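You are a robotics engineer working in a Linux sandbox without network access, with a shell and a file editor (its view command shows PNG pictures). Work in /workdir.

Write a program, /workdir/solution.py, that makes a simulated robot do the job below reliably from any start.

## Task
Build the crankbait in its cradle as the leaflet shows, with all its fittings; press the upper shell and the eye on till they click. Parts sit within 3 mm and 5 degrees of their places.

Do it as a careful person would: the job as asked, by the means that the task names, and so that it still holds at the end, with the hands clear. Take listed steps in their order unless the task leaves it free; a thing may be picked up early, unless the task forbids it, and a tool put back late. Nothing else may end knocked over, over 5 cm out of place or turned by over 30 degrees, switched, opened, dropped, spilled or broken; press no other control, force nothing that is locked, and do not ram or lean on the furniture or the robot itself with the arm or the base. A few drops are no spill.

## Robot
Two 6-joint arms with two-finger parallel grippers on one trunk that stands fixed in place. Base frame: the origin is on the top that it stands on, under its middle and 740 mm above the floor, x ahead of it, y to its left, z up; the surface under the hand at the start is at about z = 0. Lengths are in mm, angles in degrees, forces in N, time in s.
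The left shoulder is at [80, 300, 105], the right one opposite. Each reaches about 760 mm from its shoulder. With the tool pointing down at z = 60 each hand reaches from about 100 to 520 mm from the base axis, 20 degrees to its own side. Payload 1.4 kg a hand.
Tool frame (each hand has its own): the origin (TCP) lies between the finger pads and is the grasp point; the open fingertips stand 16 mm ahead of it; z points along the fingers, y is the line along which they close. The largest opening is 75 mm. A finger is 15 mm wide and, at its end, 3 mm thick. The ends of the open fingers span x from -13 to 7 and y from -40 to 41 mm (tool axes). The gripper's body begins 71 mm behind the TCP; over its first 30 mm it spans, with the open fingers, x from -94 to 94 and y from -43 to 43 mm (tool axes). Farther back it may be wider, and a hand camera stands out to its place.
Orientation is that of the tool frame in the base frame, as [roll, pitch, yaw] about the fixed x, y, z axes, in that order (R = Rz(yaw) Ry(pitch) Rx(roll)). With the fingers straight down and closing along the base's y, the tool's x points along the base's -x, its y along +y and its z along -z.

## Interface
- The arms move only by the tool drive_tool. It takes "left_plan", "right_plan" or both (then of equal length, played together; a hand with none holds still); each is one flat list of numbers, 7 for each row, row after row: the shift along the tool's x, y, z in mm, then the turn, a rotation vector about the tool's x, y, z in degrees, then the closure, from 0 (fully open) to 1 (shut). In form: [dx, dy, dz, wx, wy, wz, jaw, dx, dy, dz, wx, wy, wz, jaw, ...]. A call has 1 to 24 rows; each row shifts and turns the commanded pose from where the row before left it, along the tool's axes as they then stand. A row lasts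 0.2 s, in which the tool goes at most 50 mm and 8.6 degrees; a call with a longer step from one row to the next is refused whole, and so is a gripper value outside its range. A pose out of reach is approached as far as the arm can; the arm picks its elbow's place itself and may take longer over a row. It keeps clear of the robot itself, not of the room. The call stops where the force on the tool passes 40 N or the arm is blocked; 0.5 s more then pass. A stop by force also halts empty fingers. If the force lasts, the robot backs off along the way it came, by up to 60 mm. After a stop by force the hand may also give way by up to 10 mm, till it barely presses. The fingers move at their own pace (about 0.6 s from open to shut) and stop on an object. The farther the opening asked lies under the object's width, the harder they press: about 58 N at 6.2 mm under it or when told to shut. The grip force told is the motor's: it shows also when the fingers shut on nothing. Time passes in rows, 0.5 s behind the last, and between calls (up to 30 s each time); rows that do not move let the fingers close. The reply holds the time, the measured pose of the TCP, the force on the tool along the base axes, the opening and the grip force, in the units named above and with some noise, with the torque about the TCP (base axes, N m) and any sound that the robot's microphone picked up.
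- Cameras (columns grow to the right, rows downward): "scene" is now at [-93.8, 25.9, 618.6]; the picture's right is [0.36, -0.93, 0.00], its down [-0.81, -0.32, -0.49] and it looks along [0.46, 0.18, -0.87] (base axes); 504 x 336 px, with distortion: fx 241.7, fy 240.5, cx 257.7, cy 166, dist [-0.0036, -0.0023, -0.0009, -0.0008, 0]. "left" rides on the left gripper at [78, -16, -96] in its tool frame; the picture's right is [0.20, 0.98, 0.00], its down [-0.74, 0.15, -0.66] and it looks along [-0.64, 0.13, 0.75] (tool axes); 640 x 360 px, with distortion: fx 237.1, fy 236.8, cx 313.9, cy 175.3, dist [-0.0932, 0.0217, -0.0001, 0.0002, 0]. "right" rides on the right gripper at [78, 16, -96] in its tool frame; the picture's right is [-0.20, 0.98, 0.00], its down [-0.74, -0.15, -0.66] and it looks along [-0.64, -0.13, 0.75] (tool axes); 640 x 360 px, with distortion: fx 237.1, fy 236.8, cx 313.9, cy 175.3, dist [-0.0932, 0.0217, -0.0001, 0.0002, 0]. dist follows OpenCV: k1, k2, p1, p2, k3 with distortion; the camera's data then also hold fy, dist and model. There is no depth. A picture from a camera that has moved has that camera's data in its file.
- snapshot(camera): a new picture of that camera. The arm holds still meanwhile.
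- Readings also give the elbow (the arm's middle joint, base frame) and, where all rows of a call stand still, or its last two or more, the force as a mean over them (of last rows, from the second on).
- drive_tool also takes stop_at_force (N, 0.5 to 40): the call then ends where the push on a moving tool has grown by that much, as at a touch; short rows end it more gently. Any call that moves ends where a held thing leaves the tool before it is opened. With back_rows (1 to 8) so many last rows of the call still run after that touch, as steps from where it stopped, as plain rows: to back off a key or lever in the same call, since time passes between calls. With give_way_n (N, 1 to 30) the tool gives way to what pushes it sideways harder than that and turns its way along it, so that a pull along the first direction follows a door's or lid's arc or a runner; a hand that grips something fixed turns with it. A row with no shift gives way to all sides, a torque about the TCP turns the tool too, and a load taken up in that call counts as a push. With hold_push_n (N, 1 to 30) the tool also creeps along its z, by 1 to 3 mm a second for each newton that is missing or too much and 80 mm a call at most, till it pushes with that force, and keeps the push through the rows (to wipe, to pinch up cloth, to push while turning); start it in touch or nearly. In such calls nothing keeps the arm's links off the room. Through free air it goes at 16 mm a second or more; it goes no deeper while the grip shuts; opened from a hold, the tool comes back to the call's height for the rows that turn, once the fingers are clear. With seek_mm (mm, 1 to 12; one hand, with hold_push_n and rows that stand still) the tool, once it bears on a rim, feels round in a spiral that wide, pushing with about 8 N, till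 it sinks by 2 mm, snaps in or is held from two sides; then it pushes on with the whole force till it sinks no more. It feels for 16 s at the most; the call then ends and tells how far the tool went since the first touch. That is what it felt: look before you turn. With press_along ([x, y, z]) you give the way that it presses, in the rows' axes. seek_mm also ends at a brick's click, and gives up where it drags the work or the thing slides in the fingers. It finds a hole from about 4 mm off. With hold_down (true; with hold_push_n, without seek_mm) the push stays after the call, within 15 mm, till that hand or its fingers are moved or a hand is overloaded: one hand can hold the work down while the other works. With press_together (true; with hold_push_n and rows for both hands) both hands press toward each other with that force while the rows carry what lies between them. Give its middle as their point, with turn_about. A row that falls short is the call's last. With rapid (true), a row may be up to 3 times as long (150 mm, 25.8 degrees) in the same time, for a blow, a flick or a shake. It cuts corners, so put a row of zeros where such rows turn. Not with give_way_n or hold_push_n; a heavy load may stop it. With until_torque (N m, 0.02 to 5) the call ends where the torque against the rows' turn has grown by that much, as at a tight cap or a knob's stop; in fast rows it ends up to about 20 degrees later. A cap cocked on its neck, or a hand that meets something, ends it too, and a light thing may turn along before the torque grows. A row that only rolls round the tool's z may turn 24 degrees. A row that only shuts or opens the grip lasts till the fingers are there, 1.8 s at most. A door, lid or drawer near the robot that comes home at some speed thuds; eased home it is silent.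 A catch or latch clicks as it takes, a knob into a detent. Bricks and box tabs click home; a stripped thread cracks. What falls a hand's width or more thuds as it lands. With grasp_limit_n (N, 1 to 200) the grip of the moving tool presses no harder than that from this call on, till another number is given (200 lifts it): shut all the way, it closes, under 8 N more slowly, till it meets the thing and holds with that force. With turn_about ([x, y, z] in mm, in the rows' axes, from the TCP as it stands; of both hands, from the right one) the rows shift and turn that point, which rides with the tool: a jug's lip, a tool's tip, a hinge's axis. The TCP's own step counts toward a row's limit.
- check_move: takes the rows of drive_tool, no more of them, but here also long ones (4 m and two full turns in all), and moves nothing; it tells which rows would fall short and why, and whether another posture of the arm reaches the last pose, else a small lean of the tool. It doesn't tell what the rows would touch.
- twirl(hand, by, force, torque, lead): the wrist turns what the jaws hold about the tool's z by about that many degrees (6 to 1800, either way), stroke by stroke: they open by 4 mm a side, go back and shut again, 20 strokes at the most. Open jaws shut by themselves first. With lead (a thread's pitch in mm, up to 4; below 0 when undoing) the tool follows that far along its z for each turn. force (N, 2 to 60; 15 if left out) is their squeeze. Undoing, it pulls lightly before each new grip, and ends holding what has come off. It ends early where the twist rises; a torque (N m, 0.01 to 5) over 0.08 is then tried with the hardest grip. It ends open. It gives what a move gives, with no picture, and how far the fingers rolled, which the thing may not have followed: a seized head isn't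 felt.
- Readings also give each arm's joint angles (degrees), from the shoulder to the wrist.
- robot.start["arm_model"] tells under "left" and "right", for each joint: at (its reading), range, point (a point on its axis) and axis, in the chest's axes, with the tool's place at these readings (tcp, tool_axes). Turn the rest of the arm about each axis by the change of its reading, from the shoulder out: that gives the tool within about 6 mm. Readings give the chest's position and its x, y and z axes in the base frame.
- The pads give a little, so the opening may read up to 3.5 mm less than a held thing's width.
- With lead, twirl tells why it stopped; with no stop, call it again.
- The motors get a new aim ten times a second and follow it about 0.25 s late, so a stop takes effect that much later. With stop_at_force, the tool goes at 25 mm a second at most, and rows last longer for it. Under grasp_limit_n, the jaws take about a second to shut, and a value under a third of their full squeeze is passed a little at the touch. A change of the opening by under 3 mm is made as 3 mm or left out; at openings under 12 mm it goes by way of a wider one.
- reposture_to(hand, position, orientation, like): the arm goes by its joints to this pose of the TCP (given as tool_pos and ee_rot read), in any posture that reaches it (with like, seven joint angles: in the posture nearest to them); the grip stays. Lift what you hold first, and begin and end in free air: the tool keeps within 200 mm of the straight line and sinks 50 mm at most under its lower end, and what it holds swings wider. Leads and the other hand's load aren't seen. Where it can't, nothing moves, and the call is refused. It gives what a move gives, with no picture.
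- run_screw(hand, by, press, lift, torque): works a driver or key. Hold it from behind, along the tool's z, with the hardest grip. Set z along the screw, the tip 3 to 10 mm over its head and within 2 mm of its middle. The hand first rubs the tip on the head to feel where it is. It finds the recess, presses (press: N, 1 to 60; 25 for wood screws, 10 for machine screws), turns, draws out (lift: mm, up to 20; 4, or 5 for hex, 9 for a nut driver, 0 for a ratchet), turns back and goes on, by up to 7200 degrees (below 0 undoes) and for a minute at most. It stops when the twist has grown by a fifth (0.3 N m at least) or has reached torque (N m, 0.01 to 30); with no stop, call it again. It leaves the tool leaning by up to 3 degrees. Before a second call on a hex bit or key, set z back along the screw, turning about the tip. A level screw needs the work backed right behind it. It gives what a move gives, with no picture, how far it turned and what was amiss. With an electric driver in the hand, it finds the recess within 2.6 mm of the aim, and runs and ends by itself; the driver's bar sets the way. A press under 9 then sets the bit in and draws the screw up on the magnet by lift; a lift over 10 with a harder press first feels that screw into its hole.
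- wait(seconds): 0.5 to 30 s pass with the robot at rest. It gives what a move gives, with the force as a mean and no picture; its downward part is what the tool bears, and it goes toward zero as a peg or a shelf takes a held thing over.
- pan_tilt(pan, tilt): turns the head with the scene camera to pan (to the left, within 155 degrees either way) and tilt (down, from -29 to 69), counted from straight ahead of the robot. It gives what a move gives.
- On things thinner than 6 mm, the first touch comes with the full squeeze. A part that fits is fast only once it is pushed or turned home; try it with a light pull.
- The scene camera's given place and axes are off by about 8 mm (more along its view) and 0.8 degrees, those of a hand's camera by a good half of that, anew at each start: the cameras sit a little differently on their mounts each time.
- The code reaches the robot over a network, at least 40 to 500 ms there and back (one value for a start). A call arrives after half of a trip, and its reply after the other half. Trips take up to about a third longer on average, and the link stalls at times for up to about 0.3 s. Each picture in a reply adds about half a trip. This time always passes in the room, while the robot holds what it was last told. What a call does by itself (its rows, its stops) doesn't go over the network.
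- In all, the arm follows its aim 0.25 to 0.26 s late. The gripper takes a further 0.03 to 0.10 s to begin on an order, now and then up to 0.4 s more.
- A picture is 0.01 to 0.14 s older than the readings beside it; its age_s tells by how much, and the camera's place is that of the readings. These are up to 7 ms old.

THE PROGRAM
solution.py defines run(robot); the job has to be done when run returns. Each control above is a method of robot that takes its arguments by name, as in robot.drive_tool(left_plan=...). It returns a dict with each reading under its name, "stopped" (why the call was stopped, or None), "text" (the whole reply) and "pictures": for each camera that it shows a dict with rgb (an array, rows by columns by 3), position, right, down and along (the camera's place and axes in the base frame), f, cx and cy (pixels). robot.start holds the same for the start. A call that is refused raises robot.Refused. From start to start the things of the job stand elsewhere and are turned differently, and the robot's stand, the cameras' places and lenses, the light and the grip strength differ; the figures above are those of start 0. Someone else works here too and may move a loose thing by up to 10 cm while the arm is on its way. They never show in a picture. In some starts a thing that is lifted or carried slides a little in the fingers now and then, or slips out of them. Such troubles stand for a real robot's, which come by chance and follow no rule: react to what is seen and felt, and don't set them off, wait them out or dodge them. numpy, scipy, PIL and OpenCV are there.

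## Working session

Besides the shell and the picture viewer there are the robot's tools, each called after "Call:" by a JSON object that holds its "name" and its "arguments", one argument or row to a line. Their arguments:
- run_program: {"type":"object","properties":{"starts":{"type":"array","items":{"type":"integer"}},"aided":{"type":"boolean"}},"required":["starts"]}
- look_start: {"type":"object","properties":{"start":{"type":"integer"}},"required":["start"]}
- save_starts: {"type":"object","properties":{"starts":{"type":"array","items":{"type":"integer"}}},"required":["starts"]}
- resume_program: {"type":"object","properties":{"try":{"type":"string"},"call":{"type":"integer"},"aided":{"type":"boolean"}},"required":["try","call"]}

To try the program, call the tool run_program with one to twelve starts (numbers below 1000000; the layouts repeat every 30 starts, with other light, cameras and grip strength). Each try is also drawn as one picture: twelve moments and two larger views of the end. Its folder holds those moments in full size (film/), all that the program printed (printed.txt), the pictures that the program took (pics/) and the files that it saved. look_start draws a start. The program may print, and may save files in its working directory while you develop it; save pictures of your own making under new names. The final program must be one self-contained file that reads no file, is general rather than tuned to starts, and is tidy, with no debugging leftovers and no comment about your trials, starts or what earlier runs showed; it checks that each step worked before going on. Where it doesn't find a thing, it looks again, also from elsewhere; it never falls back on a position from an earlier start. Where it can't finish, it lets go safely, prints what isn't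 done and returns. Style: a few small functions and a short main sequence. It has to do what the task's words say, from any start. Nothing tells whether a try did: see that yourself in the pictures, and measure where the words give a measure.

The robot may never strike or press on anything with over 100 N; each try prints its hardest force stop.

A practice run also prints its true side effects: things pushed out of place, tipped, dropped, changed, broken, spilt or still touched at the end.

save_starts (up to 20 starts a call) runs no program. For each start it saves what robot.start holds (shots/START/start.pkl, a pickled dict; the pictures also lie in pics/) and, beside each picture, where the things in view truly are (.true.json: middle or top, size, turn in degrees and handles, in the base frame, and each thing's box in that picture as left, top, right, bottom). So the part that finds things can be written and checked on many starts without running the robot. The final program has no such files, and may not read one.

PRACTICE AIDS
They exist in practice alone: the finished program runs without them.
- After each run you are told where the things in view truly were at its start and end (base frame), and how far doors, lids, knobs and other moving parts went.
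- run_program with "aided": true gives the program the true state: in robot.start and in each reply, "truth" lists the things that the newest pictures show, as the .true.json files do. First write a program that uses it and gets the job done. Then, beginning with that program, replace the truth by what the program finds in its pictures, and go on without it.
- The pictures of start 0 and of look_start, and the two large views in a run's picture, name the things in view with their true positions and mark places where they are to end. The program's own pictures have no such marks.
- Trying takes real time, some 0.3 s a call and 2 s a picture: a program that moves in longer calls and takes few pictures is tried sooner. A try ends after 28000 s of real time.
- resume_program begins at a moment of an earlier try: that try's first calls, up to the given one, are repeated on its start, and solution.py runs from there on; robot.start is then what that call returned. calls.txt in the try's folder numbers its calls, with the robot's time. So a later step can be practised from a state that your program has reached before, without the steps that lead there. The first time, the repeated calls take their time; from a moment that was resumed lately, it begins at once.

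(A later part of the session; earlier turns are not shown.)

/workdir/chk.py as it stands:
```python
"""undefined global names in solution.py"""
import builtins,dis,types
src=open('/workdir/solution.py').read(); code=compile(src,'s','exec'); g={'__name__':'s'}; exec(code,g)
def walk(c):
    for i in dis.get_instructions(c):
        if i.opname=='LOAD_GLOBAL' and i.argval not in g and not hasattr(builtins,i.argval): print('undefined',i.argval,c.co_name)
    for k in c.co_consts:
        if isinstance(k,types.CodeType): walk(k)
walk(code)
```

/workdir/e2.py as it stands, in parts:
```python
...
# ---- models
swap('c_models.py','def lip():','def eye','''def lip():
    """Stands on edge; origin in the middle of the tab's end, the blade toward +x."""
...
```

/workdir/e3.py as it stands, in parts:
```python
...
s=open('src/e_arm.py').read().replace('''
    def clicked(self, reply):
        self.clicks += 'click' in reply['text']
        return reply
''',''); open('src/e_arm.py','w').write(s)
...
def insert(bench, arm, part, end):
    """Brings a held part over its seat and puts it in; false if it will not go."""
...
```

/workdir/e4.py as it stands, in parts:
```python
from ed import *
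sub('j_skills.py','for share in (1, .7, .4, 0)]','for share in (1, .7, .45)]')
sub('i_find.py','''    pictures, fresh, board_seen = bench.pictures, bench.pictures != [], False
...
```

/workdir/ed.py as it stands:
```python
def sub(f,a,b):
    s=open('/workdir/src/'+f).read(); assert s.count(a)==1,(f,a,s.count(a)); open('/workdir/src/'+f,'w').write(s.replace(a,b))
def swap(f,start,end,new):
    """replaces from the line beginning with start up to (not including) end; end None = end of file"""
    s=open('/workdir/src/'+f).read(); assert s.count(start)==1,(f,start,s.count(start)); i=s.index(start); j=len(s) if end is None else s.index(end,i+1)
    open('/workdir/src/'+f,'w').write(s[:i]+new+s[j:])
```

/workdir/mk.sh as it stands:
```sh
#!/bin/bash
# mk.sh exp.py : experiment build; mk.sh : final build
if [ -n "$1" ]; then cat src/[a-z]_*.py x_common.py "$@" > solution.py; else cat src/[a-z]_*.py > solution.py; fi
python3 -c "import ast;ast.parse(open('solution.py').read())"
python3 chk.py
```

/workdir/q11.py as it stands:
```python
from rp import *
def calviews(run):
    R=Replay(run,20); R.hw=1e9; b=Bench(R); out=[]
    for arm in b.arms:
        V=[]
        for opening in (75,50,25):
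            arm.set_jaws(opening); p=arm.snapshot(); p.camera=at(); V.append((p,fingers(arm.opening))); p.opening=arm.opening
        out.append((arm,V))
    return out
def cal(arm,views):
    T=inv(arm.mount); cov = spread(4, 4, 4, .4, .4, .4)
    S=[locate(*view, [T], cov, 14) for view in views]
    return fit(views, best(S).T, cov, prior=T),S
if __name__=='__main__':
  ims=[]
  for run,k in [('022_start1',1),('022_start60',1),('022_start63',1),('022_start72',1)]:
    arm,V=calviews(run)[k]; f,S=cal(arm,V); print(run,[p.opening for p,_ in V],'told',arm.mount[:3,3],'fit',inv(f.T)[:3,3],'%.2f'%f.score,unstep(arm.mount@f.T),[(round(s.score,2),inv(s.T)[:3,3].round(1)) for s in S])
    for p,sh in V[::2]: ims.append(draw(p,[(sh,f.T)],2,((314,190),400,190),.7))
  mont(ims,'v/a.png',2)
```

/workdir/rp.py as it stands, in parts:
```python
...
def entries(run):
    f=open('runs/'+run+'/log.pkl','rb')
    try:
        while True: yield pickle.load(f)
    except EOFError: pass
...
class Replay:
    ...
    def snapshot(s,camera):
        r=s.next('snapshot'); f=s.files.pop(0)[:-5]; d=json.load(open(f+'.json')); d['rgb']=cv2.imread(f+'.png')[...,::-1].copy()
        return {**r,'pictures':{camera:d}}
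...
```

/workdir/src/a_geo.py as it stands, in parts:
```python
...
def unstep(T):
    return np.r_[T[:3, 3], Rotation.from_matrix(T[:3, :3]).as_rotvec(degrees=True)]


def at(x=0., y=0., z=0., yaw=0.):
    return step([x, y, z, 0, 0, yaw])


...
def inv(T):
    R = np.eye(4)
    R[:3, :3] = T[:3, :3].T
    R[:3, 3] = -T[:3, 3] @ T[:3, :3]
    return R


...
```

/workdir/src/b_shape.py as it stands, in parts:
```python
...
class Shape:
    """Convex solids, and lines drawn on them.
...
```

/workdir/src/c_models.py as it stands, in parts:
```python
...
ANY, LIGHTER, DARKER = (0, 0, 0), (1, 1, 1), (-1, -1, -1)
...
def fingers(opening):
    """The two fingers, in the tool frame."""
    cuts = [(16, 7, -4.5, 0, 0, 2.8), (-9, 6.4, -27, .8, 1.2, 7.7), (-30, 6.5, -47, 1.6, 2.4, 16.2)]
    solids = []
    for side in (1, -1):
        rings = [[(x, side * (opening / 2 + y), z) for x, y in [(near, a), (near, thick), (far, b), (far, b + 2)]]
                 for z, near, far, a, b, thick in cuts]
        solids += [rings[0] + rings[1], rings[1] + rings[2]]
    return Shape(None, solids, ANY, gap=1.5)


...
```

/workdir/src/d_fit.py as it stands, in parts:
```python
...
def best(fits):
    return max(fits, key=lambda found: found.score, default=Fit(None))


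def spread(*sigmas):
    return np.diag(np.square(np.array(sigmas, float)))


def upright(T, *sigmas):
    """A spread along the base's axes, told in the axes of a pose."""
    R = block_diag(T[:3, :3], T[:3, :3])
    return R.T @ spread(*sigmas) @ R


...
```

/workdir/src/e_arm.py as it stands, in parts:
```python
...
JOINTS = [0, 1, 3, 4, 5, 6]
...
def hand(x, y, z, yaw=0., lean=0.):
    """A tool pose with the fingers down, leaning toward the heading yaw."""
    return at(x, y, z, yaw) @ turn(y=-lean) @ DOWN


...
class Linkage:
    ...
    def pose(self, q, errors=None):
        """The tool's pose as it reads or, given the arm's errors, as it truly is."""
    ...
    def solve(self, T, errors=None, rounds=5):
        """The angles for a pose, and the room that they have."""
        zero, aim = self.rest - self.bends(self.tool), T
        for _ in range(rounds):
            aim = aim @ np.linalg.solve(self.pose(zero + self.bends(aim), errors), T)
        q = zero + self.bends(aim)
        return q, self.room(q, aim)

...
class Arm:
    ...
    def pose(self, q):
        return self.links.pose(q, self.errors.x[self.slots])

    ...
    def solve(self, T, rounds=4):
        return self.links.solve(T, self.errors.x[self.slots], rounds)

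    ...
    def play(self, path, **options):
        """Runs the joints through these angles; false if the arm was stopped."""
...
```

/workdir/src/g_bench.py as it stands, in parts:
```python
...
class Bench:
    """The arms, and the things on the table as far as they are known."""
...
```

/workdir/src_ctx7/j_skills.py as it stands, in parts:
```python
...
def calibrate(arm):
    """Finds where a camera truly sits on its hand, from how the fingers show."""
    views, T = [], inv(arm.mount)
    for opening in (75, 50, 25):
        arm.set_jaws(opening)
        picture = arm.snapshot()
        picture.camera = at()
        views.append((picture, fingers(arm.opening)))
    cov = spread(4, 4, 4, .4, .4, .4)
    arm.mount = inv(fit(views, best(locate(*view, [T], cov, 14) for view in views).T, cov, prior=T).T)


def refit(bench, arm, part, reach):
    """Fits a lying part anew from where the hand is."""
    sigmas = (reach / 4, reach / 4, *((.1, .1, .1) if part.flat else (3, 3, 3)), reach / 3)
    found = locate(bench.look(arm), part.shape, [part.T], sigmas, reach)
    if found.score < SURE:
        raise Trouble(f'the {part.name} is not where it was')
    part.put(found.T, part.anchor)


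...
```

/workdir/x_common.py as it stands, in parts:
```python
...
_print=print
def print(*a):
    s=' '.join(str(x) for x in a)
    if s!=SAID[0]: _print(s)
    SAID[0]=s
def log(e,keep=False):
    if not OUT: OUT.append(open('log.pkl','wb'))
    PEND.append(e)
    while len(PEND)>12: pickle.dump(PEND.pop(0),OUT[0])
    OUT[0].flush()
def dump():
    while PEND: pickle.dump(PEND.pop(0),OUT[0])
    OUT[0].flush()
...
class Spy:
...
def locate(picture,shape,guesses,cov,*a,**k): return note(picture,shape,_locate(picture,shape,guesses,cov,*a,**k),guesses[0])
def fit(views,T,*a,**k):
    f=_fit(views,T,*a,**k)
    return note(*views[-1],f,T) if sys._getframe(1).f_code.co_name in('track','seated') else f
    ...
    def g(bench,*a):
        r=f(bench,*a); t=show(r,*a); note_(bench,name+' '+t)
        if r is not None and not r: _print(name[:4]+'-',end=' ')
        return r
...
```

View /workdir/v/a.png

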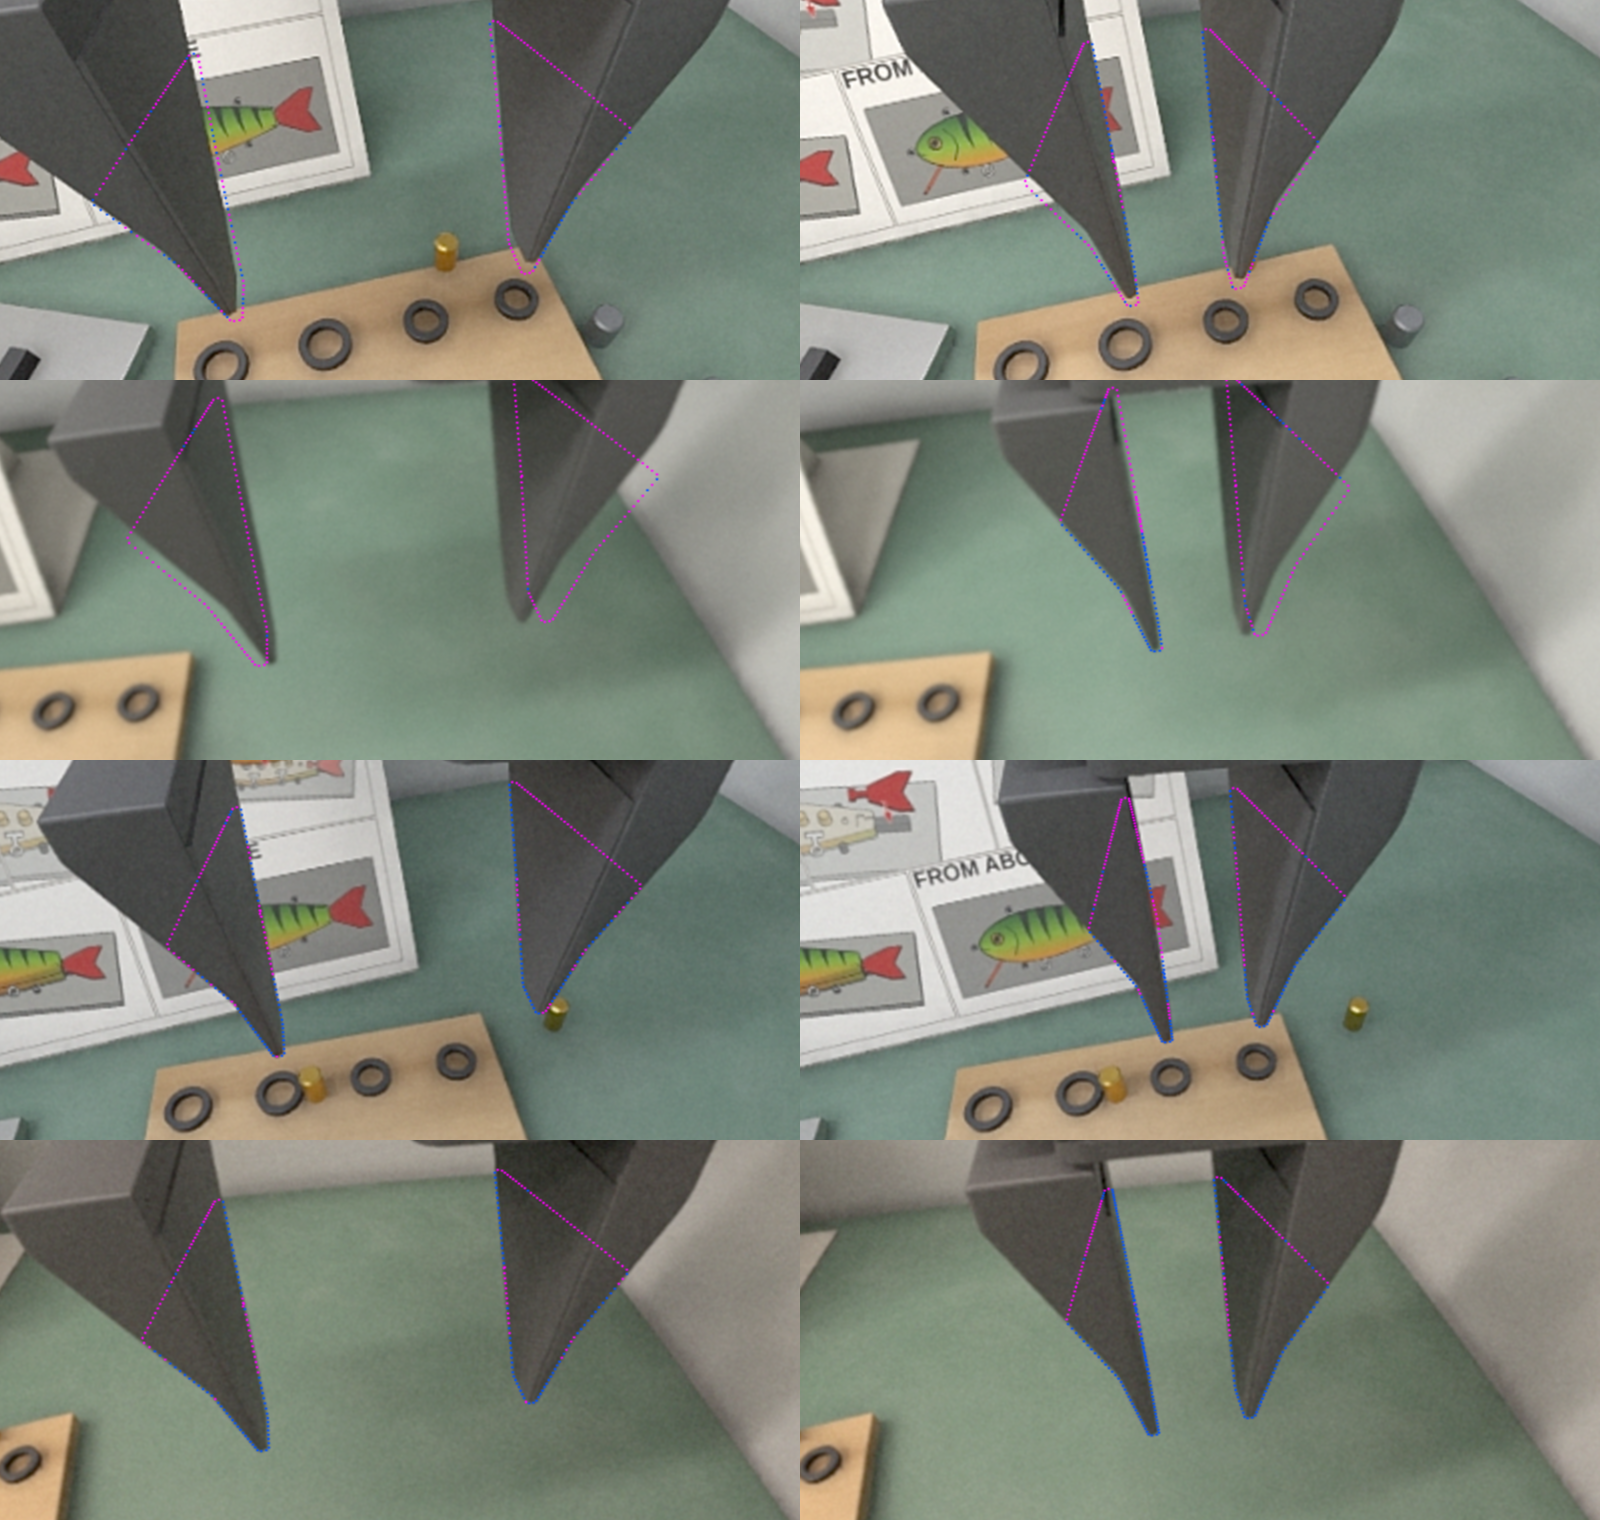

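```bash
cd /workdir && cat > q12.py <<'EOF'
from q11 import *
import time
def cal2(arm,views,tint):
    T=inv(arm.mount); cov = spread(5, 5, 5, .4, .4, .4)
    views=[(p,Shape(None,s.solids,tint,gap=1.5)) for p,s in views]
    firsts=[locate(*view, [at(z=z)@T], cov, 20).T for view in views[::2] for z in range(-12,13,4)]
    F=[fit(views,g,cov,(6,4,3,2,1.5),T) for g in firsts]
    return best(F),F
for d in sorted(glob.glob('runs/022_start*')):
  if not os.path.isdir(d): continue
  for arm,V in calviews(d[5:]):
    f,S=cal(arm,V); o='%s %s old %.2f %s'%(d[9:],arm.side[0],f.score,inv(f.T)[:3,3].round(1))
    for tint in (ANY,LIGHTER):
        t=time.time(); g,F=cal2(arm,V,tint); o+=' | %.2f %s n%d'%(g.score,inv(g.T)[:3,3].round(1),sum(x.score>g.score-.02 for x in F))
    print(o,unstep(arm.mount@g.T).round(1),'%.1fs'%(time.time()-t))
EOF
python3 q12.py 2>&1 | head -40
```

```text
start1 l old 0.68 [ 77.4 -16.9 -96.8] | 0.68 [ 77.4 -16.9 -96.8] n14 | 0.67 [ 77.4 -16.9 -96.8] n14 [ 1.6  0.   1.7 -0.   0.4  0.1] 3.7s
start1 r old 0.44 [ 75.2   6.9 -89.6] | 0.62 [ 72.5  10.4 -85.2] n4 | 0.60 [ 72.4  10.4 -85.1] n7 [  7.    6.4 -11.8  -0.2   0.3  -0. ] 3.6s
start13 l old 0.65 [ 80.  -17.4 -90.7] | 0.66 [ 79.5 -17.5 -90.4] n9 | 0.62 [ 79.9 -17.4 -90.7] n12 [-0.6 -0.1 -4.1  0.4  0.5  0.3] 3.7s
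start13 r old 0.74 [  85.6   17.2 -101.8] | 0.74 [  85.6   17.2 -101.8] n11 | 0.70 [  85.6   17.2 -101.8] n12 [-5.6 -0.3  5.4 -0.   0.7 -0. ] 4.9s
start15 l old 0.66 [ 71.9 -16.5 -94.5] | 0.66 [ 71.8 -16.5 -94.4] n9 | 0.65 [ 71.9 -16.5 -94.5] n12 [ 6.8 -1.5 -1.1  0.6  0.1  0.2] 4.7s
start15 r old 0.62 [ 74.6  13.8 -90.2] | 0.62 [ 74.6  13.8 -90.2] n12 | 0.62 [ 74.6  13.8 -90.2] n14 [ 4.4  3.5 -6.7 -0.2  0.2 -0.2] 4.7s
start21 l old 0.61 [ 81.3 -18.5 -96.1] | 0.61 [ 81.3 -18.5 -96.1] n12 | 0.59 [ 81.3 -18.6 -96. ] n14 [-2.9  1.3  0.9  0.4  0.1 -0.2] 4.8s
start21 r old 0.66 [  85.7   18.4 -101.4] | 0.66 [  85.7   18.4 -101.4] n13 | 0.65 [  85.7   18.4 -101.4] n13 [-6.5 -1.8  4.6 -0.   0.2 -0.3] 4.2s
start60 l old 0.68 [ 78.5 -16.3 -91.4] | 0.68 [ 78.4 -16.3 -91.4] n11 | 0.67 [ 78.4 -16.3 -91.3] n14 [ 0.5 -1.3 -4.   0.3  0.1  0.3] 4.8s
start60 r old 0.20 [ 78.   14.5 -87.5] | 0.68 [  90.4   17.5 -100.6] n8 | 0.67 [  90.4   17.5 -100.6] n9 [-14.6  -1.8   8.5   0.1   0.5   0.2] 4.8s
start63 l old 0.67 [ 74.7 -16.1 -93.1] | 0.68 [ 74.6 -16.1 -93. ] n11 | 0.68 [ 74.4 -16.  -92.9] n13 [ 4.6 -2.1 -2.2  0.7  0.2  0.6] 4.1s
start63 r old 0.64 [ 80.9  21.1 -98.2] | 0.65 [ 80.7  21.1 -98.1] n10 | 0.62 [ 80.8  21.1 -98.2] n13 [-3.8 -3.6  0.2 -0.5 -0.7  0.2] 5.0s
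start65 l old 0.64 [ 81.4 -13.  -88.2] | 0.65 [ 81.2 -13.1 -88.1] n7 | 0.61 [ 81.2 -13.1 -88. ] n11 [-3.  -3.2 -6.7  0.4  0.5  0.2] 5.5s
start65 r old 0.68 [ 79.   17.3 -89.4] | 0.68 [ 79.   17.3 -89.4] n12 | 0.66 [ 79.   17.3 -89.4] n13 [-1.6 -1.5 -7.8 -0.2 -0.   0.1] 4.3s
start67 l old 0.64 [ 77.8 -16.9 -86.8] | 0.64 [ 77.8 -16.9 -86.8] n10 | 0.63 [ 77.8 -16.9 -86.8] n13 [ 1.   1.7 -7.9  0.1  0.5 -0.2] 4.1s
start67 r old 0.66 [  86.3   15.4 -103.9] | 0.68 [  86.2   16.3 -103.8] n12 | 0.68 [  86.1   16.1 -103.8] n3 [-8.4  0.3  6.6 -0.3  0.  -0. ] 4.4s
start71 l old 0.56 [ 72.6 -17.9 -93.9] | 0.63 [ 71.5 -18.  -93.1] n5 | 0.60 [ 71.5 -18.  -92.9] n8 [ 6.6  0.6 -2.6  0.3  0.3  0.3] 4.5s
start71 r old 0.70 [ 81.2  16.8 -99. ] | 0.71 [ 80.9  16.7 -98.7] n13 | 0.69 [ 81.   16.8 -98.8] n13 [-2.2 -0.3  2.4 -0.5  0.2  0.1] 5.3s
start72 l old 0.65 [ 84.4 -19.1 -99.4] | 0.65 [ 84.3 -19.1 -99.3] n9 | 0.61 [ 84.4 -19.  -99.4] n12 [-6.2  2.7  3.8  0.2 -0.1  0.3] 4.5s
start72 r old 0.72 [ 80.6  16.4 -96.3] | 0.73 [ 80.5  16.4 -96.1] n12 | 0.70 [ 80.2  16.4 -96. ] n14 [-1.4  1.3 -0.4 -0.2  0.7 -0.3] 5.9s
start84 l old 0.68 [  81.7  -14.7 -103.9] | 0.68 [  81.6  -14.7 -103.8] n11 | 0.67 [  81.6  -14.7 -103.8] n12 [-3.6 -0.8  8.6 -0.1  0.2  0.1] 4.7s
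start84 r old 0.66 [ 79.5  17.4 -95.2] | 0.66 [ 79.5  17.4 -95.2] n12 | 0.66 [ 79.5  17.4 -95.2] n14 [-0.2 -1.8 -0.7 -0.2  0.9  0.3] 5.8s
start89 l old 0.64 [ 77.  -15.9 -90.3] | 0.64 [ 77.  -15.9 -90.3] n11 | 0.63 [ 77.  -15.9 -90.3] n11 [ 2.4  0.  -4.6  0.1  0.4  0.1] 5.4s
start89 r old 0.64 [ 80.7  18.1 -90. ] | 0.64 [ 80.7  18.1 -90. ] n12 | 0.64 [ 80.6  18.1 -89.9] n13 [-2.  -2.1 -6.8  0.1  0.3  0.5] 5.0s
```

```bash
cd /workdir && python3 - <<'EOF'
from ed import *
swap('j_skills.py',"    cov = spread(4, 4, 4, .4, .4, .4)\n","\n\ndef refit","""    cov = upright(T, 4, 4, 8, .4, .4, .4)
    firsts = [locate(*views[-1], [at(z=z) @ T], cov, 20).T for z in range(-25, 26, 5)]
    arm.mount = inv(best(fit(views, first, cov, (6, 4, 3, 2, 1.5), T) for first in firsts).T)
""")
sub('c_models.py',"return Shape(None, solids, ANY, gap=1.5)","return Shape(None, solids, LIGHTER, gap=1.5)")
EOF
sed -n 1,22p src/j_skills.py; cat ed.py
cat > q13.py <<'EOF'
from rp import *
for d in sorted(glob.glob('runs/022_start*')):
  if not os.path.isdir(d): continue
  R=Replay(d[5:],20); R.hw=1e9; b=Bench(R); o=d[9:]
  for arm in b.arms: calibrate(arm); o+=' %s'%arm.mount[:3,3].round(1)
  print(o)
EOF
python3 q13.py | head -20
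```

```text
# ---------------------------------------------------------------- handling the parts

def calibrate(arm):
    """Finds where a camera truly sits on its hand, from how the fingers show."""
    views, T = [], inv(arm.mount)
    for opening in (75, 50, 25):
        arm.set_jaws(opening)
        picture = arm.snapshot()
        picture.camera = at()
        views.append((picture, fingers(arm.opening)))
    cov = upright(T, 4, 4, 8, .4, .4, .4)
    firsts = [locate(*views[-1], [at(z=z) @ T], cov, 20).T for z in range(-25, 26, 5)]
    arm.mount = inv(best(fit(views, first, cov, (6, 4, 3, 2, 1.5), T) for first in firsts).T)


def refit(bench, arm, part, reach):
    """Fits a lying part anew from where the hand is."""
    sigmas = (reach / 4, reach / 4, *((.1, .1, .1) if part.flat else (3, 3, 3)), reach / 3)
    found = locate(bench.look(arm), part.shape, [part.T], sigmas, reach)
    if found.score < SURE:
def sub(f,a,b):
    s=open('/workdir/src/'+f).read(); assert s.count(a)==1,(f,a,s.count(a)); open('/workdir/src/'+f,'w').write(s.replace(a,b))
def swap(f,start,end,new):
    """replaces from the line beginning with start up to (not including) end; end None = end of file"""
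    s=open('/workdir/src/'+f).read(); assert s.count(start)==1,(f,start,s.count(start)); i=s.index(start); j=len(s) if end is None else s.index(end,i+1)
    open('/workdir/src/'+f,'w').write(s[:i]+new+s[j:])
start1 [ 77.3 -16.9 -96.8] [ 72.3  10.4 -85.1]
start13 [ 79.9 -17.4 -90.7] [  85.7   17.2 -101.9]
start15 [ 71.9 -16.5 -94.5] [ 74.6  13.8 -90.2]
start21 [ 81.3 -18.5 -96.1] [  85.8   18.4 -101.5]
start60 [ 78.4 -16.3 -91.3] [  90.5   17.5 -100.6]
start63 [ 74.4 -16.  -92.9] [ 80.9  21.1 -98.2]
start65 [ 80.9 -13.2 -87.8] [ 79.   17.3 -89.4]
start67 [ 77.8 -16.9 -86.8] [  86.1   16.1 -103.8]
start71 [ 71.5 -18.  -92.9] [ 81.   16.8 -98.8]
start72 [ 84.4 -19.  -99.3] [ 80.3  16.4 -96.1]
start84 [  81.6  -14.7 -103.8] [ 79.5  17.4 -95.2]
start89 [ 77.  -15.9 -90.3] [ 80.6  18.1 -89.9]
```

```bash
cd /workdir && cat > q14.py <<'EOF'
from rp import *
import re
for d in sorted(glob.glob('runs/0[12][0-9]_start*')):
  if not os.path.isdir(d) or not os.path.exists(d+'/log.pkl'): continue
  last=None
  try:
   for e in entries(d[5:]):
    if isinstance(e,list): break
    if e['kind']=='drive_tool' and 'would meet' in e['r']['text']+str(e['r']['stopped']):
        r=e['r']; side='left' if 'left_plan' in e['kw'] else 'right'; oth='left' if side=='right' else 'right'
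        key=tuple(np.round(np.array(r[side+'_tool_pos'])/25))
        if key==last: continue
        last=key
        print(d[5:],e['n'],side,np.round(r[side+'_tool_pos']),np.round(r[side+'_ee_rot']),np.round(r[side+'_joint angles'])[JOINTS],'other',np.round(r[oth+'_tool_pos']),re.findall('would meet [^.;,)]*',r['text'])[:1],e.get('where'))
  except Exception as x: print(d,x)
EOF
python3 q14.py | head -50; python3 - <<'EOF'
import sys; sys.path.insert(0,'/workdir')
import os; os.chdir('/workdir')
from rp import *
for e in entries('022_start13'):
    if e['kind']=='drive_tool' and 'would meet' in e['r']['text']: print(e['r']['text']); break
EOF
```

```text
021_start9 414 right [243. 113.  55.] [177. -50. -11.] [ 86.  51.  70.  72. 139. -76.] other [177. 344. 205.] ["would meet the robot's body"] bear<hook_in
021_start9 453 right [237. 114.  53.] [-176.  -48.  -16.] [ 87.  48.  74.  66. 138. -76.] other [177. 344. 205.] ["would meet the robot's body"] bear<hook_in
022_start13 127 right [288. 187. 152.] [-158.  -30.  -23.] [ 78.  48.  44.  69. 122. -90.] other [180. 344. 204.] ['would meet the other arm'] swing<travel
022_start13 128 right [287. 187. 152.] [-158.  -30.  -23.] [ 78.  48.  44.  70. 122. -90.] other [180. 344. 204.] ['would meet the other arm'] swing<travel
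022_start13 130 right [288. 187. 152.] [-158.  -30.  -23.] [ 78.  48.  44.  69. 122. -90.] other [180. 344. 204.] ['would meet the other arm'] swing<travel
022_start13 134 right [287. 187. 151.] [-159.  -30.  -23.] [ 78.  48.  44.  69. 122. -90.] other [180. 344. 203.] ['would meet the other arm'] swing<travel
022_start21 146 right [152. 136.  47.] [-175.  -29.   -0.] [ 94.  37.  83.  56. 119. -88.] other [181. 341. 203.] ["would meet the robot's body"] wiggle<settle
022_start21 150 right [147. 138.  34.] [-176.  -40.    0.] [ 97.  42.  84.  55. 130. -84.] other [181. 342. 203.] ["would meet the robot's body"] move<set_down
022_start60 223 right [179.  10.  50.] [-167.  -40.    4.] [  94.    5.  136.   23.  129. -101.] other [178. 343. 202.] ["would meet the robot's body"] swing<travel
022_start60 240 right [155.  89.  35.] [-171.  -32.   -1.] [ 95.  26. 106.  41. 122. -89.] other [177. 342. 202.] ["would meet the robot's body"] swing<travel
022_start60 251 left [168.  74.  58.] [179. -36.  10.] [ 96.   5. 129.  56. 125. -71.] other [ 194. -340.  203.] ["would meet the robot's body"] wiggle<settle
022_start60 270 right [159.  86.  23.] [-175.  -33.    6.] [ 94.  26. 109.  38. 123. -95.] other [188. 344. 188.] ["would meet the robot's body"] swing<travel
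022_start60 280 left [165. 116.  60.] [176. -33.  18.] [ 95.  -4. 136.  57. 122. -65.] other [ 194. -337.  200.] ["would meet the robot's body"] swing<travel
022_start63 154 left [  81. -206.   84.] [-178.  -22. -154.] [ 76.  45.  58.  69.  69. 104.] other [ 178. -344.  199.] ['would meet the other arm'] swing<travel
022_start63 155 left [  82. -210.   88.] [-177.  -23. -154.] [ 76.  45.  57.  70.  68. 104.] other [ 178. -344.  199.] ['would meet the other arm'] move<rise
022_start63 158 left [  59. -176.   73.] [-165.   -8.  151.] [81. 48. 51. 74. 74. 54.] other [ 178. -344.  199.] ["would meet the robot's body"] swing<travel
022_start63 160 left [  70. -154.   84.] [-171.    5.  101.] [85. 52. 39. 84. 82.  6.] other [ 178. -344.  200.] ['would meet the other arm'] swing<travel
022_start63 162 left [  72. -155.   92.] [-172.    6.   98.] [85. 53. 34. 87. 82.  3.] other [ 178. -344.  200.] ['would meet the other arm'] swing<travel
022_start84 68 right [176. 283.  76.] [-176.   44.  -81.] [ 77.  47.  58.  33.  78. -16.] other [179. 345. 198.] ['would meet the other arm'] swing<travel
022_start84 115 right [171. 259.  48.] [-179.   41.  -84.] [ 76.  43.  70.  27.  78. -15.] other [179. 345. 199.] ['would meet the other arm'] swing<travel
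022_start84 142 right [184. 262.  65.] [-180.   33.  -91.] [ 76.  53.  45.  50.  84. -11.] other [179. 345. 200.] ['would meet the other arm'] swing<travel
022_start84 143 right [183. 262.  44.] [180.  31. -91.] [ 76.  56.  44.  50.  83. -11.] other [179. 345. 200.] ['would meet the other arm'] move<rise
022_start84 145 right [183. 263.  44.] [180.  31. -91.] [ 76.  56.  42.  51.  83. -11.] other [179. 345. 200.] ['would meet the other arm'] move<rise
022_start84 153 right [170. 256.  47.] [180.  41. -91.] [77. 42. 72. 25. 82. -9.] other [179. 344. 200.] ['would meet the other arm'] swing<travel
022_start84 162 right [182. 291.  62.] [-179.   43.  -91.] [77. 50. 56. 32. 83. -8.] other [179. 345. 200.] ['would meet the other arm'] swing<travel
022_start84 164 right [150. 261.  64.] [ 158.   27. -129.] [76. 49. 54. 44. 80. 22.] other [179. 345. 200.] ['would meet the other arm'] swing<travel
clock: 277.3
left_tool_pos: [179.8, 343.7, 203.6]
left_ee_rot: [179.1, 31.0, -160.7]
left_contact_force: [0.7, 0.5, 0.7]
left_moment: [0.03, -0.01, 0.0]
left_opening: 65.2
left_grasp_force: 0.1
left_joint angles: [-18.6, -45.2, 0.0, 114.9, 79.3, 91.3, 0.6]
left_elbow: [-99.0, 247.1, 291.0]
right_tool_pos: [287.5, 187.0, 152.4]
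right_ee_rot: [-158.4, -30.1, -22.8]
right_contact_force: [0.8, 2.3, 1.2]
right_moment: [-0.03, 0.07, -0.02]
right_opening: 12.6
right_grasp_force: 43.9
right_joint angles: [78.4, 47.6, 0.0, 44.4, 69.4, 122.0, -89.9]
right_elbow: [103.1, -89.1, 282.8]
right hand out of reach, approached as far as the arm can: row 11 (row 11: the arm would meet the other arm; short by 7.0 mm and 3.0 degrees)
right joints allow a turn about the tool's z of: [0.0, -20.0]
chest position: [-0.1, 0.1, 105.1]
chest axes: [[1.0, 0.0, 0.0], [0.0, 1.0, 0.0], [0.0, 0.0, 1.0]]
head pan, tilt: [35.7, 49.5]
```

```bash
cd /workdir; ls -la body.pkl k*.py; grep -l check_move *.py
```

```text
ctx7: run 019 (12 starts, 85 min, 3 OOM-killed: keep <250MB/proc). someone moves the CRADLE too. told camera place has a constant world offset (~1mm) -> LS fix. after hold_push the command STAYS deep (0.9 N/mm). slips ~5%/pick, slides 7-9deg. iv.py RUN a b = belief vs truth; hv.py zoom; rp.py replay/profile
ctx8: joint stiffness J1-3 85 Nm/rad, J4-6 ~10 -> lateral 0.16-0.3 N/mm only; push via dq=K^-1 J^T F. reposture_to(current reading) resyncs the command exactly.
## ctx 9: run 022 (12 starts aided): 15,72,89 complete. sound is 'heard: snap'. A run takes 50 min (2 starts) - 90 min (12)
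-rw-r--r-- 1 agent agent 352323 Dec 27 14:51 body.pkl
-rw-r--r-- 1 agent agent   1021 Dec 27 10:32 k1.py
-rw-r--r-- 1 agent agent   1485 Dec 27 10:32 k2.py
-rw-r--r-- 1 agent agent   1030 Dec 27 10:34 k3.py
-rw-r--r-- 1 agent agent    623 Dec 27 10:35 k4.py
-rw-r--r-- 1 agent agent    894 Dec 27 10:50 k5.py
-rw-r--r-- 1 agent agent   1426 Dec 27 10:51 k6.py
-rw-r--r-- 1 agent agent    955 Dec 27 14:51 k7.py
-rw-r--r-- 1 agent agent   1258 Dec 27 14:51 k8.py
-rw-r--r-- 1 agent agent    829 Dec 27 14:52 k9.py
-rw-r--r-- 1 agent agent   1695 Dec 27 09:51 kin.py
-rw-r--r-- 1 agent agent   1268 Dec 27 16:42 kk.py
-rw-r--r-- 1 agent agent   1122 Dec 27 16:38 kv.py
```

```bash
cd /workdir && cat > x9.py <<'EOF'
import re
CAP=2000
HIGH=np.array([-20,-20,55,55,90,0.])
def go(arm,goal):
    arm.play(np.linspace(arm.aim,goal,16)[1:]); arm.play([goal])
def run(robot):
    rng=np.random.default_rng(int(abs(robot.start['left_tool_pos'][0]*1000+robot.start['right_tool_pos'][1]*77777))); b=Bench(robot); out=[]
    k=rng.integers(2); arm,other=b.arms[k],b.arms[1-k]; sgn=1 if arm.side=='right' else -1
    robot.pan_tilt(pan=-75,tilt=0); robot.snapshot(camera='scene'); robot.pan_tilt(pan=75,tilt=0); robot.snapshot(camera='scene'); robot.pan_tilt(pan=0,tilt=5)
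    for a in b.arms: go(a,HIGH); _print(a.side,a.q,a.T[:3,3])
    robot.snapshot(camera='scene')
    q0=np.array([50,5,85,80,90,0.]); go(arm,q0); t0=time.time()
    while len(out)<300:
        T=hand(rng.uniform(90,380),sgn*rng.uniform(-150,380),rng.choice([rng.uniform(15,70),rng.uniform(15,260)]),rng.uniform(0,360),rng.uniform(-45,58))
        q,room=arm.links.solve(T)
        if room<-1 or q[0]<62: continue
        path=np.linspace(arm.aim,q,21); P=arm.links.pose(path)
        rows=np.array([[*unstep(inv(a)@c),0] for a,c in zip(P,P[1:])])
        try: r=robot.check_move(**{arm.side+'_plan':rows.ravel().tolist()})
        except robot.Refused as e: _print('refused',e); break
        out.append((arm.side,path,r['text']))
    pickle.dump((robot.start['arm_model'],out),open('probe.pkl','wb'))
    _print(len(out),sum('would meet' in o[2] for o in out))
    if k: _print([o[2] for o in out if 'would meet' in o[2]][0][:500])
EOF
./mk.sh x9.py
```

```text
(no output)
```

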